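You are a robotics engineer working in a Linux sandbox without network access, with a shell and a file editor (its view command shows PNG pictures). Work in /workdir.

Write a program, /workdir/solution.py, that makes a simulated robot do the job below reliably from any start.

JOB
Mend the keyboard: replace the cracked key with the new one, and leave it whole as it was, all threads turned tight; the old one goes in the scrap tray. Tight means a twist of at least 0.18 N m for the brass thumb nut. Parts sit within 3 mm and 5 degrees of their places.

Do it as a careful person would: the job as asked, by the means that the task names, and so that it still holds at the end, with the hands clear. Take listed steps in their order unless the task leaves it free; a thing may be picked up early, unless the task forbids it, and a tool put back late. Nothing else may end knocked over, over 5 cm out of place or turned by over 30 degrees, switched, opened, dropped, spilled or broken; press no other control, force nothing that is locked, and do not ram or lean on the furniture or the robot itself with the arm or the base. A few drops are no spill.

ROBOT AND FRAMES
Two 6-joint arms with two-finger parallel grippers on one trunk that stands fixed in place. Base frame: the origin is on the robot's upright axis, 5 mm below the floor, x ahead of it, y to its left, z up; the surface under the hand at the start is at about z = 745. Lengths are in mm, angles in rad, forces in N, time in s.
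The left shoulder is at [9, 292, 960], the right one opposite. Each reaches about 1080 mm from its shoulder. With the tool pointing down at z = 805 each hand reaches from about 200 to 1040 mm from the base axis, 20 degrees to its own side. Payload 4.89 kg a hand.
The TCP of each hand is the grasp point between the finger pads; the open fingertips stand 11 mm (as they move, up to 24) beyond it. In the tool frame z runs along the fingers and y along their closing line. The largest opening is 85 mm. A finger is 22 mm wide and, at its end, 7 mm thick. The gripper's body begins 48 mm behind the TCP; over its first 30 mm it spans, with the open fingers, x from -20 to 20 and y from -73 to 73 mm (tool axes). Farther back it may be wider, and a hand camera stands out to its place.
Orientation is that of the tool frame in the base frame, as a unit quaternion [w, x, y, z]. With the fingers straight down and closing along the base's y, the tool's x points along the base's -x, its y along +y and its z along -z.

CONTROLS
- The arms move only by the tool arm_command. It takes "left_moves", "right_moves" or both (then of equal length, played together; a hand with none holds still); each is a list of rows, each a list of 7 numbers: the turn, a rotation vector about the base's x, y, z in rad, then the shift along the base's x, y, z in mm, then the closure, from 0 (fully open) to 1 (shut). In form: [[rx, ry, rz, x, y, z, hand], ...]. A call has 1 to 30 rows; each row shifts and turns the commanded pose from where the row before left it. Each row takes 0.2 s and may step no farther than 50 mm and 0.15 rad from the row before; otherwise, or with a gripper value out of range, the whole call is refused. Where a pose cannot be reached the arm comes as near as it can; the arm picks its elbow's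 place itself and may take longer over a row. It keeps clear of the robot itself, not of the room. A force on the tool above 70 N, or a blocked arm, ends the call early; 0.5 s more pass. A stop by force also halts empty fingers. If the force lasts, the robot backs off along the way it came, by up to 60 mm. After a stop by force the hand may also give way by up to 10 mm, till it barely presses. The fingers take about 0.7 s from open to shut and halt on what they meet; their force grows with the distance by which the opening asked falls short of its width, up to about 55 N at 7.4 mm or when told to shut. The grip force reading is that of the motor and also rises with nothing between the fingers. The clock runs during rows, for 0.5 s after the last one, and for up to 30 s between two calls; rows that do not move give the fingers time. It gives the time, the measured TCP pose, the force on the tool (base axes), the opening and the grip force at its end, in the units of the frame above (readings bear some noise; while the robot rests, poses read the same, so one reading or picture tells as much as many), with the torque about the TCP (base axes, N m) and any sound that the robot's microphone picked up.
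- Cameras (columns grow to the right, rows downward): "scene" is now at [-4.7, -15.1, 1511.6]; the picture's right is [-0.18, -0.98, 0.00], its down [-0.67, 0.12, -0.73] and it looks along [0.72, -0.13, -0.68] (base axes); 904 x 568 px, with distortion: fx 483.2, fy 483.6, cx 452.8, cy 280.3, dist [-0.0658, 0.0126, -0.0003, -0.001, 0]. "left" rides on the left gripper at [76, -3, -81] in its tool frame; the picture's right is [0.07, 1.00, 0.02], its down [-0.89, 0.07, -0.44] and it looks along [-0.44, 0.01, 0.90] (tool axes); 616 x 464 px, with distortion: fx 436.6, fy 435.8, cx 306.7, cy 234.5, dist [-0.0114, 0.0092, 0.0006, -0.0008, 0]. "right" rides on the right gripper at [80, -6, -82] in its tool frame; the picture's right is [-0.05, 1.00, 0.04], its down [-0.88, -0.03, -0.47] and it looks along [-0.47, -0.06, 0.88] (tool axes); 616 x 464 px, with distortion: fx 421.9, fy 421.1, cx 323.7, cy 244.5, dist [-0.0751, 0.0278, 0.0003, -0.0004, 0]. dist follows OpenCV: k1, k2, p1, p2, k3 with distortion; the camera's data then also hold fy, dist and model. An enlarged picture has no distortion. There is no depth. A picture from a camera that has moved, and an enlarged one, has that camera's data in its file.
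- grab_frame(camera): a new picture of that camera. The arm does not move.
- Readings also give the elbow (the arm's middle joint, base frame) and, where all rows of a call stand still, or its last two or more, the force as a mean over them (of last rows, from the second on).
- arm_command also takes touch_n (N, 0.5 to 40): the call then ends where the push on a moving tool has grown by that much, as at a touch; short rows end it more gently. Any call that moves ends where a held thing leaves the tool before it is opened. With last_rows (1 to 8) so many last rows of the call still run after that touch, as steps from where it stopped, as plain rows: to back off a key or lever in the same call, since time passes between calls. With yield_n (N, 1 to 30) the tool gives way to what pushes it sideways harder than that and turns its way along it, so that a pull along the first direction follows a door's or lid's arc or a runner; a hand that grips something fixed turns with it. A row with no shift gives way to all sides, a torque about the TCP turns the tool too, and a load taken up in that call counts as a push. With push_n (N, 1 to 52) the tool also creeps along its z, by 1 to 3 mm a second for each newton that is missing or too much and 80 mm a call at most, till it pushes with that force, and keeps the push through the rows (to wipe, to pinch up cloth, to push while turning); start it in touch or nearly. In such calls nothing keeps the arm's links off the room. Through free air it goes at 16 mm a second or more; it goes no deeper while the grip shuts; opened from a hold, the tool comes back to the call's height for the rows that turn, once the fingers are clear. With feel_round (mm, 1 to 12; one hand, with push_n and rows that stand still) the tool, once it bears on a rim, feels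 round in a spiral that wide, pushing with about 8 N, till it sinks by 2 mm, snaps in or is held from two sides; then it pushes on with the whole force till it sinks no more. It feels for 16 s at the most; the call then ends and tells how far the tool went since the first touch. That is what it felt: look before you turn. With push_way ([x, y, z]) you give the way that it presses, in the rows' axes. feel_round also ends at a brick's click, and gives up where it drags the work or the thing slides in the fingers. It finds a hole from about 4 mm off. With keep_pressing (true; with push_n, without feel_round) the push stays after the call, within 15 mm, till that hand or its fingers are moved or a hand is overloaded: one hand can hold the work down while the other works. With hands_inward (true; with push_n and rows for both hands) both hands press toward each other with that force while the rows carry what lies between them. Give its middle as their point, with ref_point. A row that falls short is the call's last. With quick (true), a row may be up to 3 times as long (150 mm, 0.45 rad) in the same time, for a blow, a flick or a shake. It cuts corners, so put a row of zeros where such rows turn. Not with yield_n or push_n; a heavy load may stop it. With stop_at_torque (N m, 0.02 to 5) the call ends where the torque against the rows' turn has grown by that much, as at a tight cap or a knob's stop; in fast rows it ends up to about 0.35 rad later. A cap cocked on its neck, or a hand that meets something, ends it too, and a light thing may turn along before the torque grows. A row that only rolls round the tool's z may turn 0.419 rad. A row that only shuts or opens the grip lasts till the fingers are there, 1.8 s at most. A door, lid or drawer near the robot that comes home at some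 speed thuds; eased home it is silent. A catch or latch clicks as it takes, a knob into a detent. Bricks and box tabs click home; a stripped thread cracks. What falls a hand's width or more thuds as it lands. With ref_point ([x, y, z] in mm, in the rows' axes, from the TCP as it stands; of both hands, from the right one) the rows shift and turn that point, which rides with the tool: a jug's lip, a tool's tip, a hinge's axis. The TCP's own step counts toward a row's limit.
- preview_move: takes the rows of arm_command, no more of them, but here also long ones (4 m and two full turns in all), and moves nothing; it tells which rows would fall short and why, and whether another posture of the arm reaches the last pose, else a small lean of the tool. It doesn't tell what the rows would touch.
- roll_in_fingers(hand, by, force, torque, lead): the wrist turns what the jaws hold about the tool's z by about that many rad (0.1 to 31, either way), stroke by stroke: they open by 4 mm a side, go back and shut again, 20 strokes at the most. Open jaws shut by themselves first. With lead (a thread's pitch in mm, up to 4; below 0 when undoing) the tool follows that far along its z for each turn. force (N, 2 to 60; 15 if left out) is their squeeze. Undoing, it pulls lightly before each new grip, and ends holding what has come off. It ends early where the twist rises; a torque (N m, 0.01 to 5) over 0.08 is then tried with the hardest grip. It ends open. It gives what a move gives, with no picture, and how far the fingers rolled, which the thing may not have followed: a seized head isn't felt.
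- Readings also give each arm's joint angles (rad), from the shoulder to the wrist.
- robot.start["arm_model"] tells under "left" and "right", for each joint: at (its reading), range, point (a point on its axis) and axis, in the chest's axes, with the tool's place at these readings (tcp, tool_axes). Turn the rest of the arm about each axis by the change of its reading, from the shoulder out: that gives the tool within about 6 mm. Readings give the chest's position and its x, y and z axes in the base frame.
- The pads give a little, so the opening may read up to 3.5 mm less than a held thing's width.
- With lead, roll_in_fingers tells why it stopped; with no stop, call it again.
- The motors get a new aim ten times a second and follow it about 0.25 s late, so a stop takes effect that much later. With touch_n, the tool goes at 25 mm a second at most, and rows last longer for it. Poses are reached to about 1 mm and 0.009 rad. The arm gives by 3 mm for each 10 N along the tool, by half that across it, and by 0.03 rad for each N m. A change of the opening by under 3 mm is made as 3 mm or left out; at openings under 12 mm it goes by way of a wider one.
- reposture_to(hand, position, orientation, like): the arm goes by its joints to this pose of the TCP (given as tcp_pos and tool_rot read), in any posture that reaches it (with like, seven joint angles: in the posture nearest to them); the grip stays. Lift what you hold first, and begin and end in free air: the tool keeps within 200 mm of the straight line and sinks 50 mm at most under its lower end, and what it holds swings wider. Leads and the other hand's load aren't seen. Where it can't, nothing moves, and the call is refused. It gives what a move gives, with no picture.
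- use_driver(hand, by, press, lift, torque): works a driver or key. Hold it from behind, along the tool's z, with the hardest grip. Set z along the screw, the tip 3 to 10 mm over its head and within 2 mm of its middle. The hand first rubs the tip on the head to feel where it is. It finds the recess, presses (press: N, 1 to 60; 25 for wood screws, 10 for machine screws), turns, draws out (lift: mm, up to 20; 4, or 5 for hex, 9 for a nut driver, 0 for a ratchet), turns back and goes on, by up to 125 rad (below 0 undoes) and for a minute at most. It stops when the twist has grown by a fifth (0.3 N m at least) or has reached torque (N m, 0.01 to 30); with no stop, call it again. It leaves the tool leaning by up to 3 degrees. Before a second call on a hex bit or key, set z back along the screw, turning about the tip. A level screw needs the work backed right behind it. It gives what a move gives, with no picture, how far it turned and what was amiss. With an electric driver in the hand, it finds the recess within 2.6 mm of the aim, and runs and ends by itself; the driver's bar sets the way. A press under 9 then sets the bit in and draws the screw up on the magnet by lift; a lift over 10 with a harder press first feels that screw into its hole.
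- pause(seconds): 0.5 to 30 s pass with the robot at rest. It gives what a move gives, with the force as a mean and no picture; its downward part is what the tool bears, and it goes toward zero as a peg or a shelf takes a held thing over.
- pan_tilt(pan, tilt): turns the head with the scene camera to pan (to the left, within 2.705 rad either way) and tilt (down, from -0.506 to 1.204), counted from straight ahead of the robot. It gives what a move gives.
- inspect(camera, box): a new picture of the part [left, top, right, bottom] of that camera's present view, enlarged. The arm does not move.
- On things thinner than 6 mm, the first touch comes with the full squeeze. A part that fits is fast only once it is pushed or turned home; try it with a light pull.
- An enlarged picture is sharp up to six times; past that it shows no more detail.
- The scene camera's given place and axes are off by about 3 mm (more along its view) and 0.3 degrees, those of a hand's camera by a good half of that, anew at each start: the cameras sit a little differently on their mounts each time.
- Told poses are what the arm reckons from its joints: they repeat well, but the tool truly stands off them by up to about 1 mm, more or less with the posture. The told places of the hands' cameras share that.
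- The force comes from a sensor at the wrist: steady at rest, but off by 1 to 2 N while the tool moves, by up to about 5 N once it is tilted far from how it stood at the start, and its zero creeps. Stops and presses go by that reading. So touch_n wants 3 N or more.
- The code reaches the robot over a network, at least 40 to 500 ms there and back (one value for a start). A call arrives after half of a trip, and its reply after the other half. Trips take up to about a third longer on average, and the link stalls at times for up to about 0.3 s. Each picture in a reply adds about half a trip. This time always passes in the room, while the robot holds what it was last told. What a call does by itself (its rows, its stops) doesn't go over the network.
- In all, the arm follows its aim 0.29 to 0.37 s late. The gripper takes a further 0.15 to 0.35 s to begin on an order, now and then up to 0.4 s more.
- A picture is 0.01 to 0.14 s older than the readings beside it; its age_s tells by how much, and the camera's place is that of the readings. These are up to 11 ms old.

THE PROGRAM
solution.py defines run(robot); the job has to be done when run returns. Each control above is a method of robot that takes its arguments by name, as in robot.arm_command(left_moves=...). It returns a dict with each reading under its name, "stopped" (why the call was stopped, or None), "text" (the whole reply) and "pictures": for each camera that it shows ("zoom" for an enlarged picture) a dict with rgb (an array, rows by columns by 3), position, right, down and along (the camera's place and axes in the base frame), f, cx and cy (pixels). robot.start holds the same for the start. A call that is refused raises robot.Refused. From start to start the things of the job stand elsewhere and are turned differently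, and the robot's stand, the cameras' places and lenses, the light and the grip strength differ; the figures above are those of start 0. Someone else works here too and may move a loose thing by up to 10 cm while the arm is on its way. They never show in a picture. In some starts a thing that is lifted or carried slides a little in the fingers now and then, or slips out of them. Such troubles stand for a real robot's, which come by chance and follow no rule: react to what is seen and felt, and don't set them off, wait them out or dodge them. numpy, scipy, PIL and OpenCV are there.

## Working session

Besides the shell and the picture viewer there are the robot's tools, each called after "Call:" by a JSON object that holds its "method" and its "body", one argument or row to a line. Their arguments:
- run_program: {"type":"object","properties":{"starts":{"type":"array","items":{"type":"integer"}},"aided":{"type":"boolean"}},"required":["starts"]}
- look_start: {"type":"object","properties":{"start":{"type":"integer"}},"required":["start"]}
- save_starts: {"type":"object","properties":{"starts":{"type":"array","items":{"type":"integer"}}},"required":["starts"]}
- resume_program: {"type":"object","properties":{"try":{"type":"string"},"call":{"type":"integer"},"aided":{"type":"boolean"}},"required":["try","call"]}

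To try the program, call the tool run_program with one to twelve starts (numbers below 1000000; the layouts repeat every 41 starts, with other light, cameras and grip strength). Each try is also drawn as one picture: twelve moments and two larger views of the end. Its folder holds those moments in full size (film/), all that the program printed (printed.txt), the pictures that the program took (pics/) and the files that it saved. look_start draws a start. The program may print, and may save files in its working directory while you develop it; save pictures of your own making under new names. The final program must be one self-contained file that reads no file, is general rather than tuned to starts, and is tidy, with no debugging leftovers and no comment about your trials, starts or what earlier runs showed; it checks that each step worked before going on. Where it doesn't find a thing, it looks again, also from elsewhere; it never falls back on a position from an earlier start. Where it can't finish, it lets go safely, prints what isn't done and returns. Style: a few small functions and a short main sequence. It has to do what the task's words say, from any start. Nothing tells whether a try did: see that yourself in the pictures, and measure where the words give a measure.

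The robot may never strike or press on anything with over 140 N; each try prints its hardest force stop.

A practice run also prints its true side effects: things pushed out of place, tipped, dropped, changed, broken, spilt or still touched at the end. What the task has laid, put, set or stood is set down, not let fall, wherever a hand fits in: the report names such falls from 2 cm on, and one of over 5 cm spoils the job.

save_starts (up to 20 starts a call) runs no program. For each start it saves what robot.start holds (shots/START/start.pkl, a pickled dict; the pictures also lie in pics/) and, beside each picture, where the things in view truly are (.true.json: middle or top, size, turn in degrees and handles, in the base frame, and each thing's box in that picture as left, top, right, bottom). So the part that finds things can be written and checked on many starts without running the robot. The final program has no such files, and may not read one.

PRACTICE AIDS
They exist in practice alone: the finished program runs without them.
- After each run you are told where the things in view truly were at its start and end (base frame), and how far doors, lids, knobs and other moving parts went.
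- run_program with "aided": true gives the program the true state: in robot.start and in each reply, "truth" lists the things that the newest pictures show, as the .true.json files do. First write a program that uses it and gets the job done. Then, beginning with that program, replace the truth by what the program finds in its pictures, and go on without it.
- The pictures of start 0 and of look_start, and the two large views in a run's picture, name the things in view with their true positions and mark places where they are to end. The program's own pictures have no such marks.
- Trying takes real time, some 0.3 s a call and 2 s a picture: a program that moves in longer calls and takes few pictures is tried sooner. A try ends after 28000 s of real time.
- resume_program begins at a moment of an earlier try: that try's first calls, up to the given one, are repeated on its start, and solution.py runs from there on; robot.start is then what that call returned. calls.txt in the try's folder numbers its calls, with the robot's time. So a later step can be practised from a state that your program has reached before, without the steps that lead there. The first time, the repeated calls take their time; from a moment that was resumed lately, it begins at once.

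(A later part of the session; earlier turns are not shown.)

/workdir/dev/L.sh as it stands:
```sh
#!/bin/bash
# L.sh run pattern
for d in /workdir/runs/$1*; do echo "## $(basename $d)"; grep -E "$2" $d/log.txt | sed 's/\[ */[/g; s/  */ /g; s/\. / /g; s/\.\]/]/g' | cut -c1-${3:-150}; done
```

Call:
{"method": "run_program", "body": {
  "starts": [723,725,726,727,729,730,731,738,739,740],
  "aided": true
}}

```text
start 723: the program ran to its end; ended at 1394 s after 311 calls; force stops 0; side effects: none; picture: runs/056_start723/film.png
truly, at the start (base frame, mm): c piano key middle [811.0, -203.0, 791.0], turned 77.0 degrees; c sharp piano key middle [787.0, -188.0, 791.0], turned 77.0 degrees; new key middle [835.0, 44.0, 765.0], turned -113.0 degrees; d sharp piano key middle [794.0, -159.0, 791.0], turned 77.0 degrees; e piano key middle [822.0, -155.0, 791.0], turned 77.0 degrees; f piano key middle [828.0, -131.0, 791.0], turned 77.0 degrees; f sharp piano key middle [803.0, -116.0, 791.0], turned 77.0 degrees; g piano key middle [833.0, -107.0, 791.0], turned 77.0 degrees; g sharp piano key middle [810.0, -89.0, 791.0], turned 77.0 degrees; a piano key middle [839.0, -83.0, 791.0], turned 77.0 degrees; a sharp piano key middle [816.0, -61.0, 791.0], turned 77.0 degrees; b piano key middle [844.0, -59.0, 791.0], turned 77.0 degrees; key stop rail middle [750.0, -113.0, 806.0], turned 77.0 degrees; name board middle [846.0, -135.0, 824.0], turned 77.0 degrees; brass thumb nut middle [727.0, -216.0, 820.0], turned 77.0 degrees; brass thumb nut middle [774.0, -11.0, 820.0], turned 77.0 degrees
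truly, at the end (base frame, mm): c piano key middle [811.0, -203.0, 791.0], turned 77.0 degrees; c sharp piano key middle [787.0, -188.0, 791.0], turned 77.0 degrees; new key middle [816.0, -179.0, 791.0], turned 77.0 degrees; d sharp piano key middle [794.0, -159.0, 791.0], turned 77.0 degrees; e piano key middle [822.0, -155.0, 791.0], turned 77.0 degrees; f piano key middle [828.0, -131.0, 791.0], turned 77.0 degrees; f sharp piano key middle [803.0, -116.0, 791.0], turned 77.0 degrees; g piano key middle [833.0, -107.0, 791.0], turned 77.0 degrees; g sharp piano key middle [810.0, -89.0, 791.0], turned 77.0 degrees; a piano key middle [839.0, -83.0, 791.0], turned 77.0 degrees; a sharp piano key middle [816.0, -61.0, 791.0], turned 77.0 degrees; b piano key middle [844.0, -59.0, 791.0], turned 77.0 degrees; key stop rail middle [751.0, -113.0, 806.0], turned 77.0 degrees; name board middle [847.0, -135.0, 824.0], turned 77.0 degrees; brass thumb nut middle [727.0, -216.0, 820.0], turned 132.0 degrees; brass thumb nut middle [774.0, -11.0, 820.0], turned -22.0 degrees
The thumb nut bore a twist of 0.39 N m.
The thumb nut bore a twist of 0.40 N m.
The keyboard is mended.

start 725: the program ran to its end; ended at 1743 s after 365 calls; force stops 0; side effects: none; picture: runs/056_start725/film.png
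truly, at the start (base frame, mm): c piano key middle [849.0, -201.0, 795.0], turned 86.0 degrees; c sharp piano key middle [822.0, -189.0, 796.0], turned 86.0 degrees; new key middle [817.0, 68.0, 776.0], turned 70.0 degrees; d sharp piano key middle [824.0, -159.0, 796.0], turned 86.0 degrees; e piano key middle [852.0, -151.0, 795.0], turned 86.0 degrees; f piano key middle [854.0, -125.0, 795.0], turned 86.0 degrees; f sharp piano key middle [827.0, -115.0, 796.0], turned 86.0 degrees; g piano key middle [856.0, -100.0, 795.0], turned 86.0 degrees; g sharp piano key middle [829.0, -86.0, 796.0], turned 86.0 degrees; a piano key middle [858.0, -75.0, 795.0], turned 86.0 degrees; a sharp piano key middle [831.0, -57.0, 796.0], turned 86.0 degrees; b piano key middle [859.0, -50.0, 795.0], turned 86.0 degrees; key stop rail middle [773.0, -120.0, 811.0], turned 86.0 degrees; name board middle [874.0, -127.0, 829.0], turned 86.0 degrees; brass thumb nut middle [765.0, -227.0, 825.0], turned 86.0 degrees; brass thumb nut middle [780.0, -12.0, 825.0], turned 86.0 degrees
truly, at the end (base frame, mm): c piano key middle [849.0, -201.0, 795.0], turned 86.0 degrees; c sharp piano key middle [822.0, -189.0, 796.0], turned 86.0 degrees; new key middle [850.0, -176.0, 795.0], turned 86.0 degrees; d sharp piano key middle [824.0, -159.0, 796.0], turned 86.0 degrees; e piano key middle [852.0, -151.0, 795.0], turned 86.0 degrees; f piano key middle [854.0, -125.0, 795.0], turned 86.0 degrees; f sharp piano key middle [827.0, -115.0, 796.0], turned 86.0 degrees; g piano key middle [856.0, -100.0, 795.0], turned 86.0 degrees; g sharp piano key middle [829.0, -86.0, 796.0], turned 86.0 degrees; a piano key middle [858.0, -75.0, 795.0], turned 86.0 degrees; a sharp piano key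 middle [831.0, -57.0, 796.0], turned 86.0 degrees; b piano key middle [859.0, -50.0, 795.0], turned 86.0 degrees; key stop rail middle [773.0, -119.0, 811.0], turned 86.0 degrees; name board middle [874.0, -127.0, 829.0], turned 86.0 degrees; brass thumb nut middle [765.0, -227.0, 825.0], turned -36.0 degrees; brass thumb nut middle [780.0, -12.0, 825.0], turned -48.0 degrees
The thumb nut bore a twist of 0.32 N m.
The thumb nut bore a twist of 0.31 N m.
The keyboard is mended.

start 726: the program ran to its end; ended at 1858 s after 467 calls; force stops 0; side effects: none; picture: runs/056_start726/film.png
truly, at the start (base frame, mm): c piano key middle [774.0, -156.0, 795.0], turned 92.0 degrees; c sharp piano key middle [747.0, -147.0, 795.0], turned 92.0 degrees; new key middle [776.0, 112.0, 776.0], turned 67.0 degrees; d sharp piano key middle [746.0, -118.0, 795.0], turned 92.0 degrees; e piano key middle [773.0, -107.0, 795.0], turned 92.0 degrees; f piano key middle [772.0, -83.0, 795.0], turned 92.0 degrees; f sharp piano key middle [745.0, -75.0, 795.0], turned 92.0 degrees; g piano key middle [771.0, -59.0, 795.0], turned 92.0 degrees; g sharp piano key middle [744.0, -47.0, 795.0], turned 92.0 degrees; a piano key middle [770.0, -34.0, 795.0], turned 92.0 degrees; a sharp piano key middle [743.0, -20.0, 795.0], turned 92.0 degrees; b piano key middle [770.0, -10.0, 795.0], turned 92.0 degrees; key stop rail middle [693.0, -85.0, 810.0], turned 92.0 degrees; name board middle [791.0, -83.0, 827.0], turned 92.0 degrees; brass thumb nut middle [697.0, -189.0, 824.0], turned 92.0 degrees; brass thumb nut middle [690.0, 18.0, 824.0], turned 92.0 degrees
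truly, at the end (base frame, mm): c piano key middle [774.0, -156.0, 795.0], turned 92.0 degrees; c sharp piano key middle [747.0, -147.0, 795.0], turned 92.0 degrees; new key middle [773.0, -132.0, 795.0], turned 92.0 degrees; d sharp piano key middle [746.0, -118.0, 795.0], turned 92.0 degrees; e piano key middle [773.0, -107.0, 795.0], turned 92.0 degrees; f piano key middle [772.0, -83.0, 795.0], turned 92.0 degrees; f sharp piano key middle [745.0, -75.0, 795.0], turned 92.0 degrees; g piano key middle [771.0, -59.0, 795.0], turned 92.0 degrees; g sharp piano key middle [744.0, -47.0, 795.0], turned 92.0 degrees; a piano key middle [770.0, -34.0, 795.0], turned 92.0 degrees; a sharp piano key middle [743.0, -20.0, 795.0], turned 92.0 degrees; b piano key middle [770.0, -10.0, 795.0], turned 92.0 degrees; key stop rail middle [694.0, -85.0, 810.0], turned 92.0 degrees; name board middle [791.0, -82.0, 827.0], turned 92.0 degrees; brass thumb nut middle [697.0, -189.0, 824.0], turned -116.0 degrees; brass thumb nut middle [690.0, 18.0, 824.0], turned 47.0 degrees
The thumb nut bore a twist of 0.26 N m.
The thumb nut bore a twist of 0.26 N m.
The thumb nut bore a twist of 0.29 N m.
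The thumb nut bore a twist of 0.28 N m.
The keyboard is mended.

start 727: the program ran to its end; ended at 1537 s after 323 calls; force stops 0; side effects: none; picture: runs/056_start727/film.png
truly, at the start (base frame, mm): c piano key middle [828.0, -218.0, 777.0], turned 84.0 degrees; c sharp piano key middle [804.0, -206.0, 777.0], turned 84.0 degrees; new key middle [871.0, 59.0, 759.0], turned 105.0 degrees; d sharp piano key middle [806.0, -178.0, 777.0], turned 84.0 degrees; e piano key middle [833.0, -171.0, 777.0], turned 84.0 degrees; f piano key middle [835.0, -148.0, 777.0], turned 84.0 degrees; f sharp piano key middle [810.0, -137.0, 777.0], turned 84.0 degrees; g piano key middle [838.0, -124.0, 777.0], turned 84.0 degrees; g sharp piano key middle [813.0, -110.0, 777.0], turned 84.0 degrees; a piano key middle [840.0, -101.0, 777.0], turned 84.0 degrees; a sharp piano key middle [816.0, -83.0, 777.0], turned 84.0 degrees; b piano key middle [842.0, -77.0, 777.0], turned 84.0 degrees; key stop rail middle [760.0, -140.0, 792.0], turned 84.0 degrees; name board middle [854.0, -149.0, 808.0], turned 84.0 degrees; brass thumb nut middle [750.0, -240.0, 805.0], turned 84.0 degrees; brass thumb nut middle [769.0, -40.0, 805.0], turned 84.0 degrees
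truly, at the end (base frame, mm): c piano key middle [828.0, -218.0, 777.0], turned 84.0 degrees; c sharp piano key middle [804.0, -206.0, 777.0], turned 84.0 degrees; new key middle [830.0, -194.0, 777.0], turned 84.0 degrees; d sharp piano key middle [806.0, -178.0, 777.0], turned 84.0 degrees; e piano key middle [833.0, -171.0, 777.0], turned 84.0 degrees; f piano key middle [835.0, -148.0, 777.0], turned 84.0 degrees; f sharp piano key middle [810.0, -137.0, 777.0], turned 84.0 degrees; g piano key middle [838.0, -124.0, 777.0], turned 84.0 degrees; g sharp piano key middle [813.0, -110.0, 777.0], turned 84.0 degrees; a piano key middle [840.0, -101.0, 777.0], turned 84.0 degrees; a sharp piano key middle [816.0, -83.0, 777.0], turned 84.0 degrees; b piano key middle [842.0, -77.0, 777.0], turned 84.0 degrees; key stop rail middle [760.0, -140.0, 792.0], turned 84.0 degrees; name board middle [854.0, -149.0, 808.0], turned 85.0 degrees; brass thumb nut middle [750.0, -240.0, 805.0], turned -73.0 degrees; brass thumb nut middle [769.0, -40.0, 805.0], turned -88.0 degrees
The thumb nut bore a twist of 0.40 N m.
The thumb nut bore a twist of 0.40 N m.
The keyboard is mended.

start 729: the program ran to its end; ended at 1691 s after 383 calls; force stops 0; side effects: none; picture: runs/056_start729/film.png
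truly, at the start (base frame, mm): c piano key middle [840.0, -252.0, 782.0], turned 79.0 degrees; c sharp piano key middle [815.0, -237.0, 782.0], turned 79.0 degrees; new key middle [896.0, 4.0, 762.0], turned -96.0 degrees; d sharp piano key middle [821.0, -207.0, 782.0], turned 79.0 degrees; e piano key middle [850.0, -203.0, 782.0], turned 79.0 degrees; f piano key middle [855.0, -178.0, 782.0], turned 79.0 degrees; f sharp piano key middle [830.0, -164.0, 782.0], turned 79.0 degrees; g piano key middle [860.0, -154.0, 782.0], turned 79.0 degrees; g sharp piano key middle [836.0, -136.0, 782.0], turned 79.0 degrees; a piano key middle [865.0, -129.0, 782.0], turned 79.0 degrees; a sharp piano key middle [841.0, -108.0, 782.0], turned 79.0 degrees; b piano key middle [870.0, -105.0, 782.0], turned 79.0 degrees; key stop rail middle [776.0, -162.0, 797.0], turned 79.0 degrees; name board middle [874.0, -182.0, 815.0], turned 79.0 degrees; brass thumb nut middle [755.0, -266.0, 811.0], turned 79.0 degrees; brass thumb nut middle [797.0, -58.0, 811.0], turned 79.0 degrees
truly, at the end (base frame, mm): c piano key middle [840.0, -252.0, 782.0], turned 79.0 degrees; c sharp piano key middle [815.0, -237.0, 782.0], turned 79.0 degrees; new key middle [845.0, -228.0, 782.0], turned 79.0 degrees; d sharp piano key middle [821.0, -207.0, 782.0], turned 78.0 degrees; e piano key middle [850.0, -203.0, 782.0], turned 79.0 degrees; f piano key middle [855.0, -178.0, 782.0], turned 78.0 degrees; f sharp piano key middle [830.0, -163.0, 782.0], turned 78.0 degrees; g piano key middle [860.0, -153.0, 782.0], turned 78.0 degrees; g sharp piano key middle [836.0, -136.0, 782.0], turned 78.0 degrees; a piano key middle [865.0, -129.0, 782.0], turned 78.0 degrees; a sharp piano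 key middle [841.0, -108.0, 782.0], turned 79.0 degrees; b piano key middle [870.0, -105.0, 782.0], turned 79.0 degrees; key stop rail middle [777.0, -162.0, 797.0], turned 79.0 degrees; name board middle [875.0, -182.0, 815.0], turned 79.0 degrees; brass thumb nut middle [755.0, -266.0, 811.0], turned -46.0 degrees; brass thumb nut middle [797.0, -58.0, 811.0], turned -19.0 degrees
Mishap: the new key slipped out of the fingers.
The thumb nut bore a twist of 0.39 N m.
The thumb nut bore a twist of 0.42 N m.
The keyboard is mended.

start 730: the program ran to its end; ended at 1606 s after 327 calls; force stops 0; side effects: none; picture: runs/056_start730/film.png
truly, at the start (base frame, mm): c piano key middle [773.0, -227.0, 777.0], turned 85.0 degrees; c sharp piano key middle [748.0, -215.0, 778.0], turned 85.0 degrees; new key middle [709.0, 68.0, 759.0], turned 104.0 degrees; d sharp piano key middle [750.0, -186.0, 778.0], turned 85.0 degrees; e piano key middle [777.0, -178.0, 777.0], turned 85.0 degrees; f piano key middle [779.0, -154.0, 777.0], turned 85.0 degrees; f sharp piano key middle [753.0, -144.0, 778.0], turned 85.0 degrees; g piano key middle [781.0, -130.0, 777.0], turned 85.0 degrees; g sharp piano key middle [756.0, -116.0, 778.0], turned 85.0 degrees; a piano key middle [783.0, -106.0, 777.0], turned 85.0 degrees; a sharp piano key middle [758.0, -88.0, 778.0], turned 85.0 degrees; b piano key middle [785.0, -82.0, 777.0], turned 85.0 degrees; key stop rail middle [701.0, -148.0, 793.0], turned 85.0 degrees; name board middle [798.0, -156.0, 810.0], turned 85.0 degrees; brass thumb nut middle [693.0, -251.0, 806.0], turned 85.0 degrees; brass thumb nut middle [710.0, -45.0, 806.0], turned 85.0 degrees
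truly, at the end (base frame, mm): c piano key middle [773.0, -227.0, 777.0], turned 85.0 degrees; c sharp piano key middle [748.0, -215.0, 778.0], turned 85.0 degrees; new key middle [775.0, -203.0, 777.0], turned 85.0 degrees; d sharp piano key middle [750.0, -186.0, 778.0], turned 85.0 degrees; e piano key middle [777.0, -178.0, 777.0], turned 85.0 degrees; f piano key middle [779.0, -154.0, 777.0], turned 85.0 degrees; f sharp piano key middle [753.0, -144.0, 778.0], turned 85.0 degrees; g piano key middle [781.0, -130.0, 777.0], turned 85.0 degrees; g sharp piano key middle [756.0, -116.0, 778.0], turned 85.0 degrees; a piano key middle [783.0, -106.0, 777.0], turned 85.0 degrees; a sharp piano key middle [758.0, -88.0, 778.0], turned 85.0 degrees; b piano key middle [785.0, -82.0, 777.0], turned 85.0 degrees; key stop rail middle [702.0, -148.0, 793.0], turned 85.0 degrees; name board middle [798.0, -156.0, 810.0], turned 85.0 degrees; brass thumb nut middle [693.0, -251.0, 806.0], turned 50.0 degrees; brass thumb nut middle [710.0, -45.0, 806.0], turned 38.0 degrees
The thumb nut bore a twist of 0.39 N m.
The thumb nut bore a twist of 0.42 N m.
The keyboard is mended.

start 731: the program ran to its end; ended at 1521 s after 326 calls; force stops 0; side effects: none; picture: runs/056_start731/film.png
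truly, at the start (base frame, mm): c piano key middle [866.0, -258.0, 786.0], turned 82.0 degrees; c sharp piano key middle [841.0, -244.0, 786.0], turned 82.0 degrees; new key middle [881.0, 16.0, 767.0], turned -74.0 degrees; d sharp piano key middle [844.0, -214.0, 786.0], turned 82.0 degrees; e piano key middle [873.0, -208.0, 786.0], turned 82.0 degrees; f piano key middle [876.0, -183.0, 786.0], turned 82.0 degrees; f sharp piano key middle [850.0, -171.0, 786.0], turned 82.0 degrees; g piano key middle [880.0, -158.0, 786.0], turned 82.0 degrees; g sharp piano key middle [854.0, -142.0, 786.0], turned 82.0 degrees; a piano key middle [883.0, -134.0, 786.0], turned 82.0 degrees; a sharp piano key middle [858.0, -114.0, 786.0], turned 82.0 degrees; b piano key middle [886.0, -109.0, 786.0], turned 82.0 degrees; key stop rail middle [796.0, -173.0, 802.0], turned 82.0 degrees; name board middle [895.0, -186.0, 819.0], turned 82.0 degrees; brass thumb nut middle [782.0, -278.0, 815.0], turned 82.0 degrees; brass thumb nut middle [810.0, -67.0, 815.0], turned 82.0 degrees
truly, at the end (base frame, mm): c piano key middle [866.0, -258.0, 786.0], turned 82.0 degrees; c sharp piano key middle [841.0, -244.0, 786.0], turned 82.0 degrees; new key middle [869.0, -233.0, 786.0], turned 82.0 degrees; d sharp piano key middle [844.0, -214.0, 786.0], turned 82.0 degrees; e piano key middle [873.0, -208.0, 786.0], turned 82.0 degrees; f piano key middle [876.0, -183.0, 786.0], turned 82.0 degrees; f sharp piano key middle [850.0, -171.0, 786.0], turned 82.0 degrees; g piano key middle [880.0, -158.0, 786.0], turned 82.0 degrees; g sharp piano key middle [854.0, -142.0, 786.0], turned 82.0 degrees; a piano key middle [883.0, -134.0, 786.0], turned 82.0 degrees; a sharp piano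 key middle [858.0, -114.0, 786.0], turned 82.0 degrees; b piano key middle [886.0, -109.0, 786.0], turned 82.0 degrees; key stop rail middle [797.0, -173.0, 802.0], turned 82.0 degrees; name board middle [896.0, -185.0, 819.0], turned 82.0 degrees; brass thumb nut middle [782.0, -278.0, 815.0], turned -114.0 degrees; brass thumb nut middle [810.0, -67.0, 815.0], turned 56.0 degrees
The thumb nut bore a twist of 0.38 N m.
The thumb nut bore a twist of 0.39 N m.
The keyboard is mended.

start 738: the program ran to its end; ended at 1552 s after 304 calls; force stops 0; side effects: none; picture: runs/056_start738/film.png
truly, at the start (base frame, mm): c piano key middle [821.0, -355.0, 792.0], turned 81.0 degrees; c sharp piano key middle [796.0, -341.0, 792.0], turned 81.0 degrees; new key middle [811.0, -120.0, 760.0], turned 84.0 degrees; d sharp piano key middle [801.0, -312.0, 792.0], turned 81.0 degrees; e piano key middle [828.0, -307.0, 792.0], turned 81.0 degrees; f piano key middle [832.0, -283.0, 792.0], turned 81.0 degrees; f sharp piano key middle [807.0, -270.0, 792.0], turned 81.0 degrees; g piano key middle [836.0, -259.0, 792.0], turned 81.0 degrees; g sharp piano key middle [811.0, -242.0, 792.0], turned 81.0 degrees; a piano key middle [840.0, -234.0, 792.0], turned 81.0 degrees; a sharp piano key middle [816.0, -215.0, 792.0], turned 81.0 degrees; b piano key middle [843.0, -210.0, 792.0], turned 81.0 degrees; key stop rail middle [754.0, -271.0, 807.0], turned 81.0 degrees; name board middle [851.0, -286.0, 824.0], turned 81.0 degrees; brass thumb nut middle [739.0, -373.0, 821.0], turned 81.0 degrees; brass thumb nut middle [770.0, -168.0, 821.0], turned 81.0 degrees
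truly, at the end (base frame, mm): c piano key middle [821.0, -355.0, 792.0], turned 81.0 degrees; c sharp piano key middle [796.0, -341.0, 792.0], turned 81.0 degrees; new key middle [825.0, -331.0, 792.0], turned 81.0 degrees; d sharp piano key middle [801.0, -312.0, 792.0], turned 81.0 degrees; e piano key middle [828.0, -307.0, 792.0], turned 81.0 degrees; f piano key middle [832.0, -283.0, 792.0], turned 81.0 degrees; f sharp piano key middle [807.0, -270.0, 792.0], turned 81.0 degrees; g piano key middle [836.0, -259.0, 792.0], turned 81.0 degrees; g sharp piano key middle [811.0, -242.0, 792.0], turned 81.0 degrees; a piano key middle [840.0, -234.0, 792.0], turned 81.0 degrees; a sharp piano key middle [816.0, -215.0, 792.0], turned 81.0 degrees; b piano key middle [843.0, -210.0, 792.0], turned 81.0 degrees; key stop rail middle [755.0, -270.0, 807.0], turned 81.0 degrees; name board middle [851.0, -285.0, 824.0], turned 81.0 degrees; brass thumb nut middle [739.0, -373.0, 821.0], turned -120.0 degrees; brass thumb nut middle [770.0, -168.0, 821.0], turned 64.0 degrees
Mishap: the fingers missed the new key.
The thumb nut bore a twist of 0.39 N m.
The thumb nut bore a twist of 0.40 N m.
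The keyboard is mended.

start 739: the program ran to its end; ended at 1360 s after 323 calls; force stops 0; side effects: none; picture: runs/056_start739/film.png
truly, at the start (base frame, mm): c piano key middle [857.0, -274.0, 790.0], turned 102.0 degrees; c sharp piano key middle [831.0, -270.0, 790.0], turned 102.0 degrees; new key middle [891.0, -24.0, 771.0], turned -89.0 degrees; d sharp piano key middle [825.0, -243.0, 790.0], turned 102.0 degrees; e piano key middle [848.0, -229.0, 790.0], turned 102.0 degrees; f piano key middle [843.0, -207.0, 790.0], turned 102.0 degrees; f sharp piano key middle [817.0, -204.0, 790.0], turned 102.0 degrees; g piano key middle [838.0, -185.0, 790.0], turned 102.0 degrees; g sharp piano key middle [811.0, -179.0, 790.0], turned 102.0 degrees; a piano key middle [834.0, -162.0, 790.0], turned 102.0 degrees; a sharp piano key middle [806.0, -153.0, 790.0], turned 102.0 degrees; b piano key middle [829.0, -140.0, 790.0], turned 102.0 degrees; key stop rail middle [771.0, -222.0, 804.0], turned 102.0 degrees; name board middle [860.0, -203.0, 820.0], turned 102.0 degrees; brass thumb nut middle [791.0, -317.0, 817.0], turned 102.0 degrees; brass thumb nut middle [751.0, -127.0, 817.0], turned 102.0 degrees
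truly, at the end (base frame, mm): c piano key middle [857.0, -274.0, 790.0], turned 102.0 degrees; c sharp piano key middle [831.0, -270.0, 790.0], turned 102.0 degrees; new key middle [852.0, -252.0, 790.0], turned 102.0 degrees; d sharp piano key middle [825.0, -243.0, 790.0], turned 102.0 degrees; e piano key middle [848.0, -229.0, 790.0], turned 102.0 degrees; f piano key middle [843.0, -207.0, 790.0], turned 102.0 degrees; f sharp piano key middle [817.0, -204.0, 790.0], turned 102.0 degrees; g piano key middle [838.0, -185.0, 790.0], turned 102.0 degrees; g sharp piano key middle [811.0, -179.0, 790.0], turned 102.0 degrees; a piano key middle [834.0, -162.0, 790.0], turned 102.0 degrees; a sharp piano key middle [806.0, -153.0, 790.0], turned 102.0 degrees; b piano key middle [829.0, -140.0, 790.0], turned 102.0 degrees; key stop rail middle [772.0, -221.0, 804.0], turned 102.0 degrees; name board middle [860.0, -204.0, 820.0], turned 102.0 degrees; brass thumb nut middle [791.0, -317.0, 817.0], turned 11.0 degrees; brass thumb nut middle [751.0, -127.0, 817.0], turned -5.0 degrees
The thumb nut bore a twist of 0.38 N m.
The thumb nut bore a twist of 0.39 N m.
The keyboard is mended.

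start 740: the program ran to its end; ended at 1508 s after 347 calls; force stops 0; side effects: none; picture: runs/056_start740/film.png
truly, at the start (base frame, mm): c piano key middle [488.0, 159.0, 792.0], turned -79.0 degrees; c sharp piano key middle [517.0, 154.0, 792.0], turned -79.0 degrees; new key middle [540.0, -94.0, 759.0], turned 103.0 degrees; d sharp piano key middle [522.0, 124.0, 792.0], turned -79.0 degrees; e piano key middle [497.0, 109.0, 792.0], turned -79.0 degrees; f piano key middle [502.0, 85.0, 792.0], turned -79.0 degrees; f sharp piano key middle [530.0, 81.0, 792.0], turned -79.0 degrees; g piano key middle [506.0, 60.0, 792.0], turned -79.0 degrees; g sharp piano key middle [536.0, 52.0, 792.0], turned -79.0 degrees; a piano key middle [511.0, 35.0, 792.0], turned -79.0 degrees; a sharp piano key middle [541.0, 24.0, 792.0], turned -79.0 degrees; b piano key middle [515.0, 10.0, 792.0], turned -79.0 degrees; key stop rail middle [581.0, 99.0, 808.0], turned -79.0 degrees; name board middle [482.0, 81.0, 825.0], turned -79.0 degrees; brass thumb nut middle [562.0, 205.0, 822.0], turned -79.0 degrees; brass thumb nut middle [601.0, -6.0, 822.0], turned -79.0 degrees
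truly, at the end (base frame, mm): c piano key middle [488.0, 159.0, 792.0], turned -79.0 degrees; c sharp piano key middle [517.0, 154.0, 792.0], turned -79.0 degrees; new key middle [492.0, 134.0, 792.0], turned -79.0 degrees; d sharp piano key middle [522.0, 124.0, 792.0], turned -79.0 degrees; e piano key middle [497.0, 109.0, 792.0], turned -79.0 degrees; f piano key middle [502.0, 85.0, 792.0], turned -79.0 degrees; f sharp piano key middle [530.0, 81.0, 792.0], turned -79.0 degrees; g piano key middle [506.0, 60.0, 792.0], turned -79.0 degrees; g sharp piano key middle [536.0, 52.0, 792.0], turned -79.0 degrees; a piano key middle [511.0, 35.0, 792.0], turned -79.0 degrees; a sharp piano key middle [541.0, 24.0, 792.0], turned -79.0 degrees; b piano key middle [515.0, 10.0, 792.0], turned -79.0 degrees; key stop rail middle [581.0, 99.0, 808.0], turned -79.0 degrees; name board middle [482.0, 82.0, 825.0], turned -79.0 degrees; brass thumb nut middle [562.0, 205.0, 822.0], turned 0.0 degrees; brass thumb nut middle [601.0, -6.0, 822.0], turned -170.0 degrees
The thumb nut bore a twist of 0.39 N m.
The thumb nut bore a twist of 0.39 N m.
The keyboard is mended.
```

```bash
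cd /workdir; python3 dev/margins.py 056 | cut -c1-110; dev/L.sh 056 "TROUBLE|SOUND" | grep -B1 -E "TROUBLE|SOUND"
```

```text
-erry name board 56 med -0.7 | -5.4@056_740:331 -5.2@056_740:328 -5.1@056_740:308 -4.9@056_740:311
-erry new key 38 med -0.4 | -1.5@056_727:161 -1.4@056_727:170 -1.1@056_730:165 -0.8@056_729:206
-erry stop rail 50 med -0.3 | -1.1@056_740:102 -1.1@056_740:167 -1.0@056_729:97 -0.8@056_725:188
-erry thumb nut 100 med -0.5 | -2.1@056_740:217 -1.4@056_740:55 -1.3@056_727:254 -1.2@056_726:314
-mount name board 12 med -0.59 | -2.11@056_740:328/5 -2.06@056_740:308/5 -0.85@056_740:346/1 -0.73@056_739:322
-mount new key 10 med -0.25 | -0.62@056_731:186/1 -0.5@056_740:163/1 -0.32@056_726:167/1 -0.28@056_723:185/3
-mount stop rail 10 med -0.14 | -0.28@056_738:189/3 -0.28@056_740:181/4 -0.2@056_726:185/3 -0.2@056_727:196/3
-mount thumb nut 20 med -0.24 | -0.72@056_726:314/4 -0.69@056_740:217/5 -0.68@056_738:286/4 -0.52@056_723:253/
cal 20 med 0.571 | 0.532@056_731:4v 0.535@056_730:6v 0.554@056_726:6v 0.556@056_730:6v
conf2 cracked key 30 med 0.52 | 0.28@056_738:120 0.33@056_731:139 0.39@056_739:130 0.41@056_727:127
conf2 name board 56 med 0.53 | 0.34@056_726:39 0.38@056_740:299 0.41@056_726:49 0.41@056_738:42
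conf2 new key 38 med 0.61 | 0.39@056_731:159 0.41@056_739:163 0.43@056_739:152 0.46@056_729:186
conf2 scrap tray 10 med 0.48 | 0.37@056_731:133 0.4@056_740:122 0.42@056_723:144 0.43@056_725:137
conf2 stop rail 50 med 0.58 | 0.35@056_729:242 0.36@056_738:81 0.39@056_723:94 0.4@056_729:88
conf2 thumb nut 100 med 0.73 | 0.47@056_730:53 0.5@056_730:73 0.54@056_730:307 0.54@056_739:70
scene 10 med 0.56 | 0.379@056_739 0.482@056_725 0.493@056_740 0.501@056_731
spot new key 15 med 0.61 | 0.21@056_730:153 0.22@056_729:173 0.24@056_730:145 0.52@056_726:146
spot scrap tray 20 med 0.76 | 0.67@056_725:110 0.72@056_738:102 0.73@056_725:150 0.73@056_731:104
## 056_start729
 166 868 !! TROUBLE the new key slipped out of the fingers
--
## 056_start738
 146 838 !! TROUBLE the fingers missed the new key
```

```bash
cd /workdir && ls && ls runs | tail -15 && wc -l src/* && cat build.sh
```

```text
build.sh
dev
pics
runs
shots
solution.py
src
start0
055_start718
055_start719
055_start720
055_start721
055_start722
056_start723
056_start725
056_start726
056_start727
056_start729
056_start730
056_start731
056_start738
056_start739
056_start740
   72 src/00_head.py
  143 src/10_shapes.py
   84 src/20_see.py
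   88 src/25_fit.py
   38 src/26_search.py
  129 src/30_arm.py
  590 src/40_bench.py
   48 src/50_main.py
 1192 total
#!/bin/bash
cd /workdir
if [ "$1" = final ]; then cat src/*.py | grep -v '#dev$' > solution.py; else cat src/*.py dev/spy.py $1 > solution.py; fi
python3 -c "import solution" && wc -l solution.py
```

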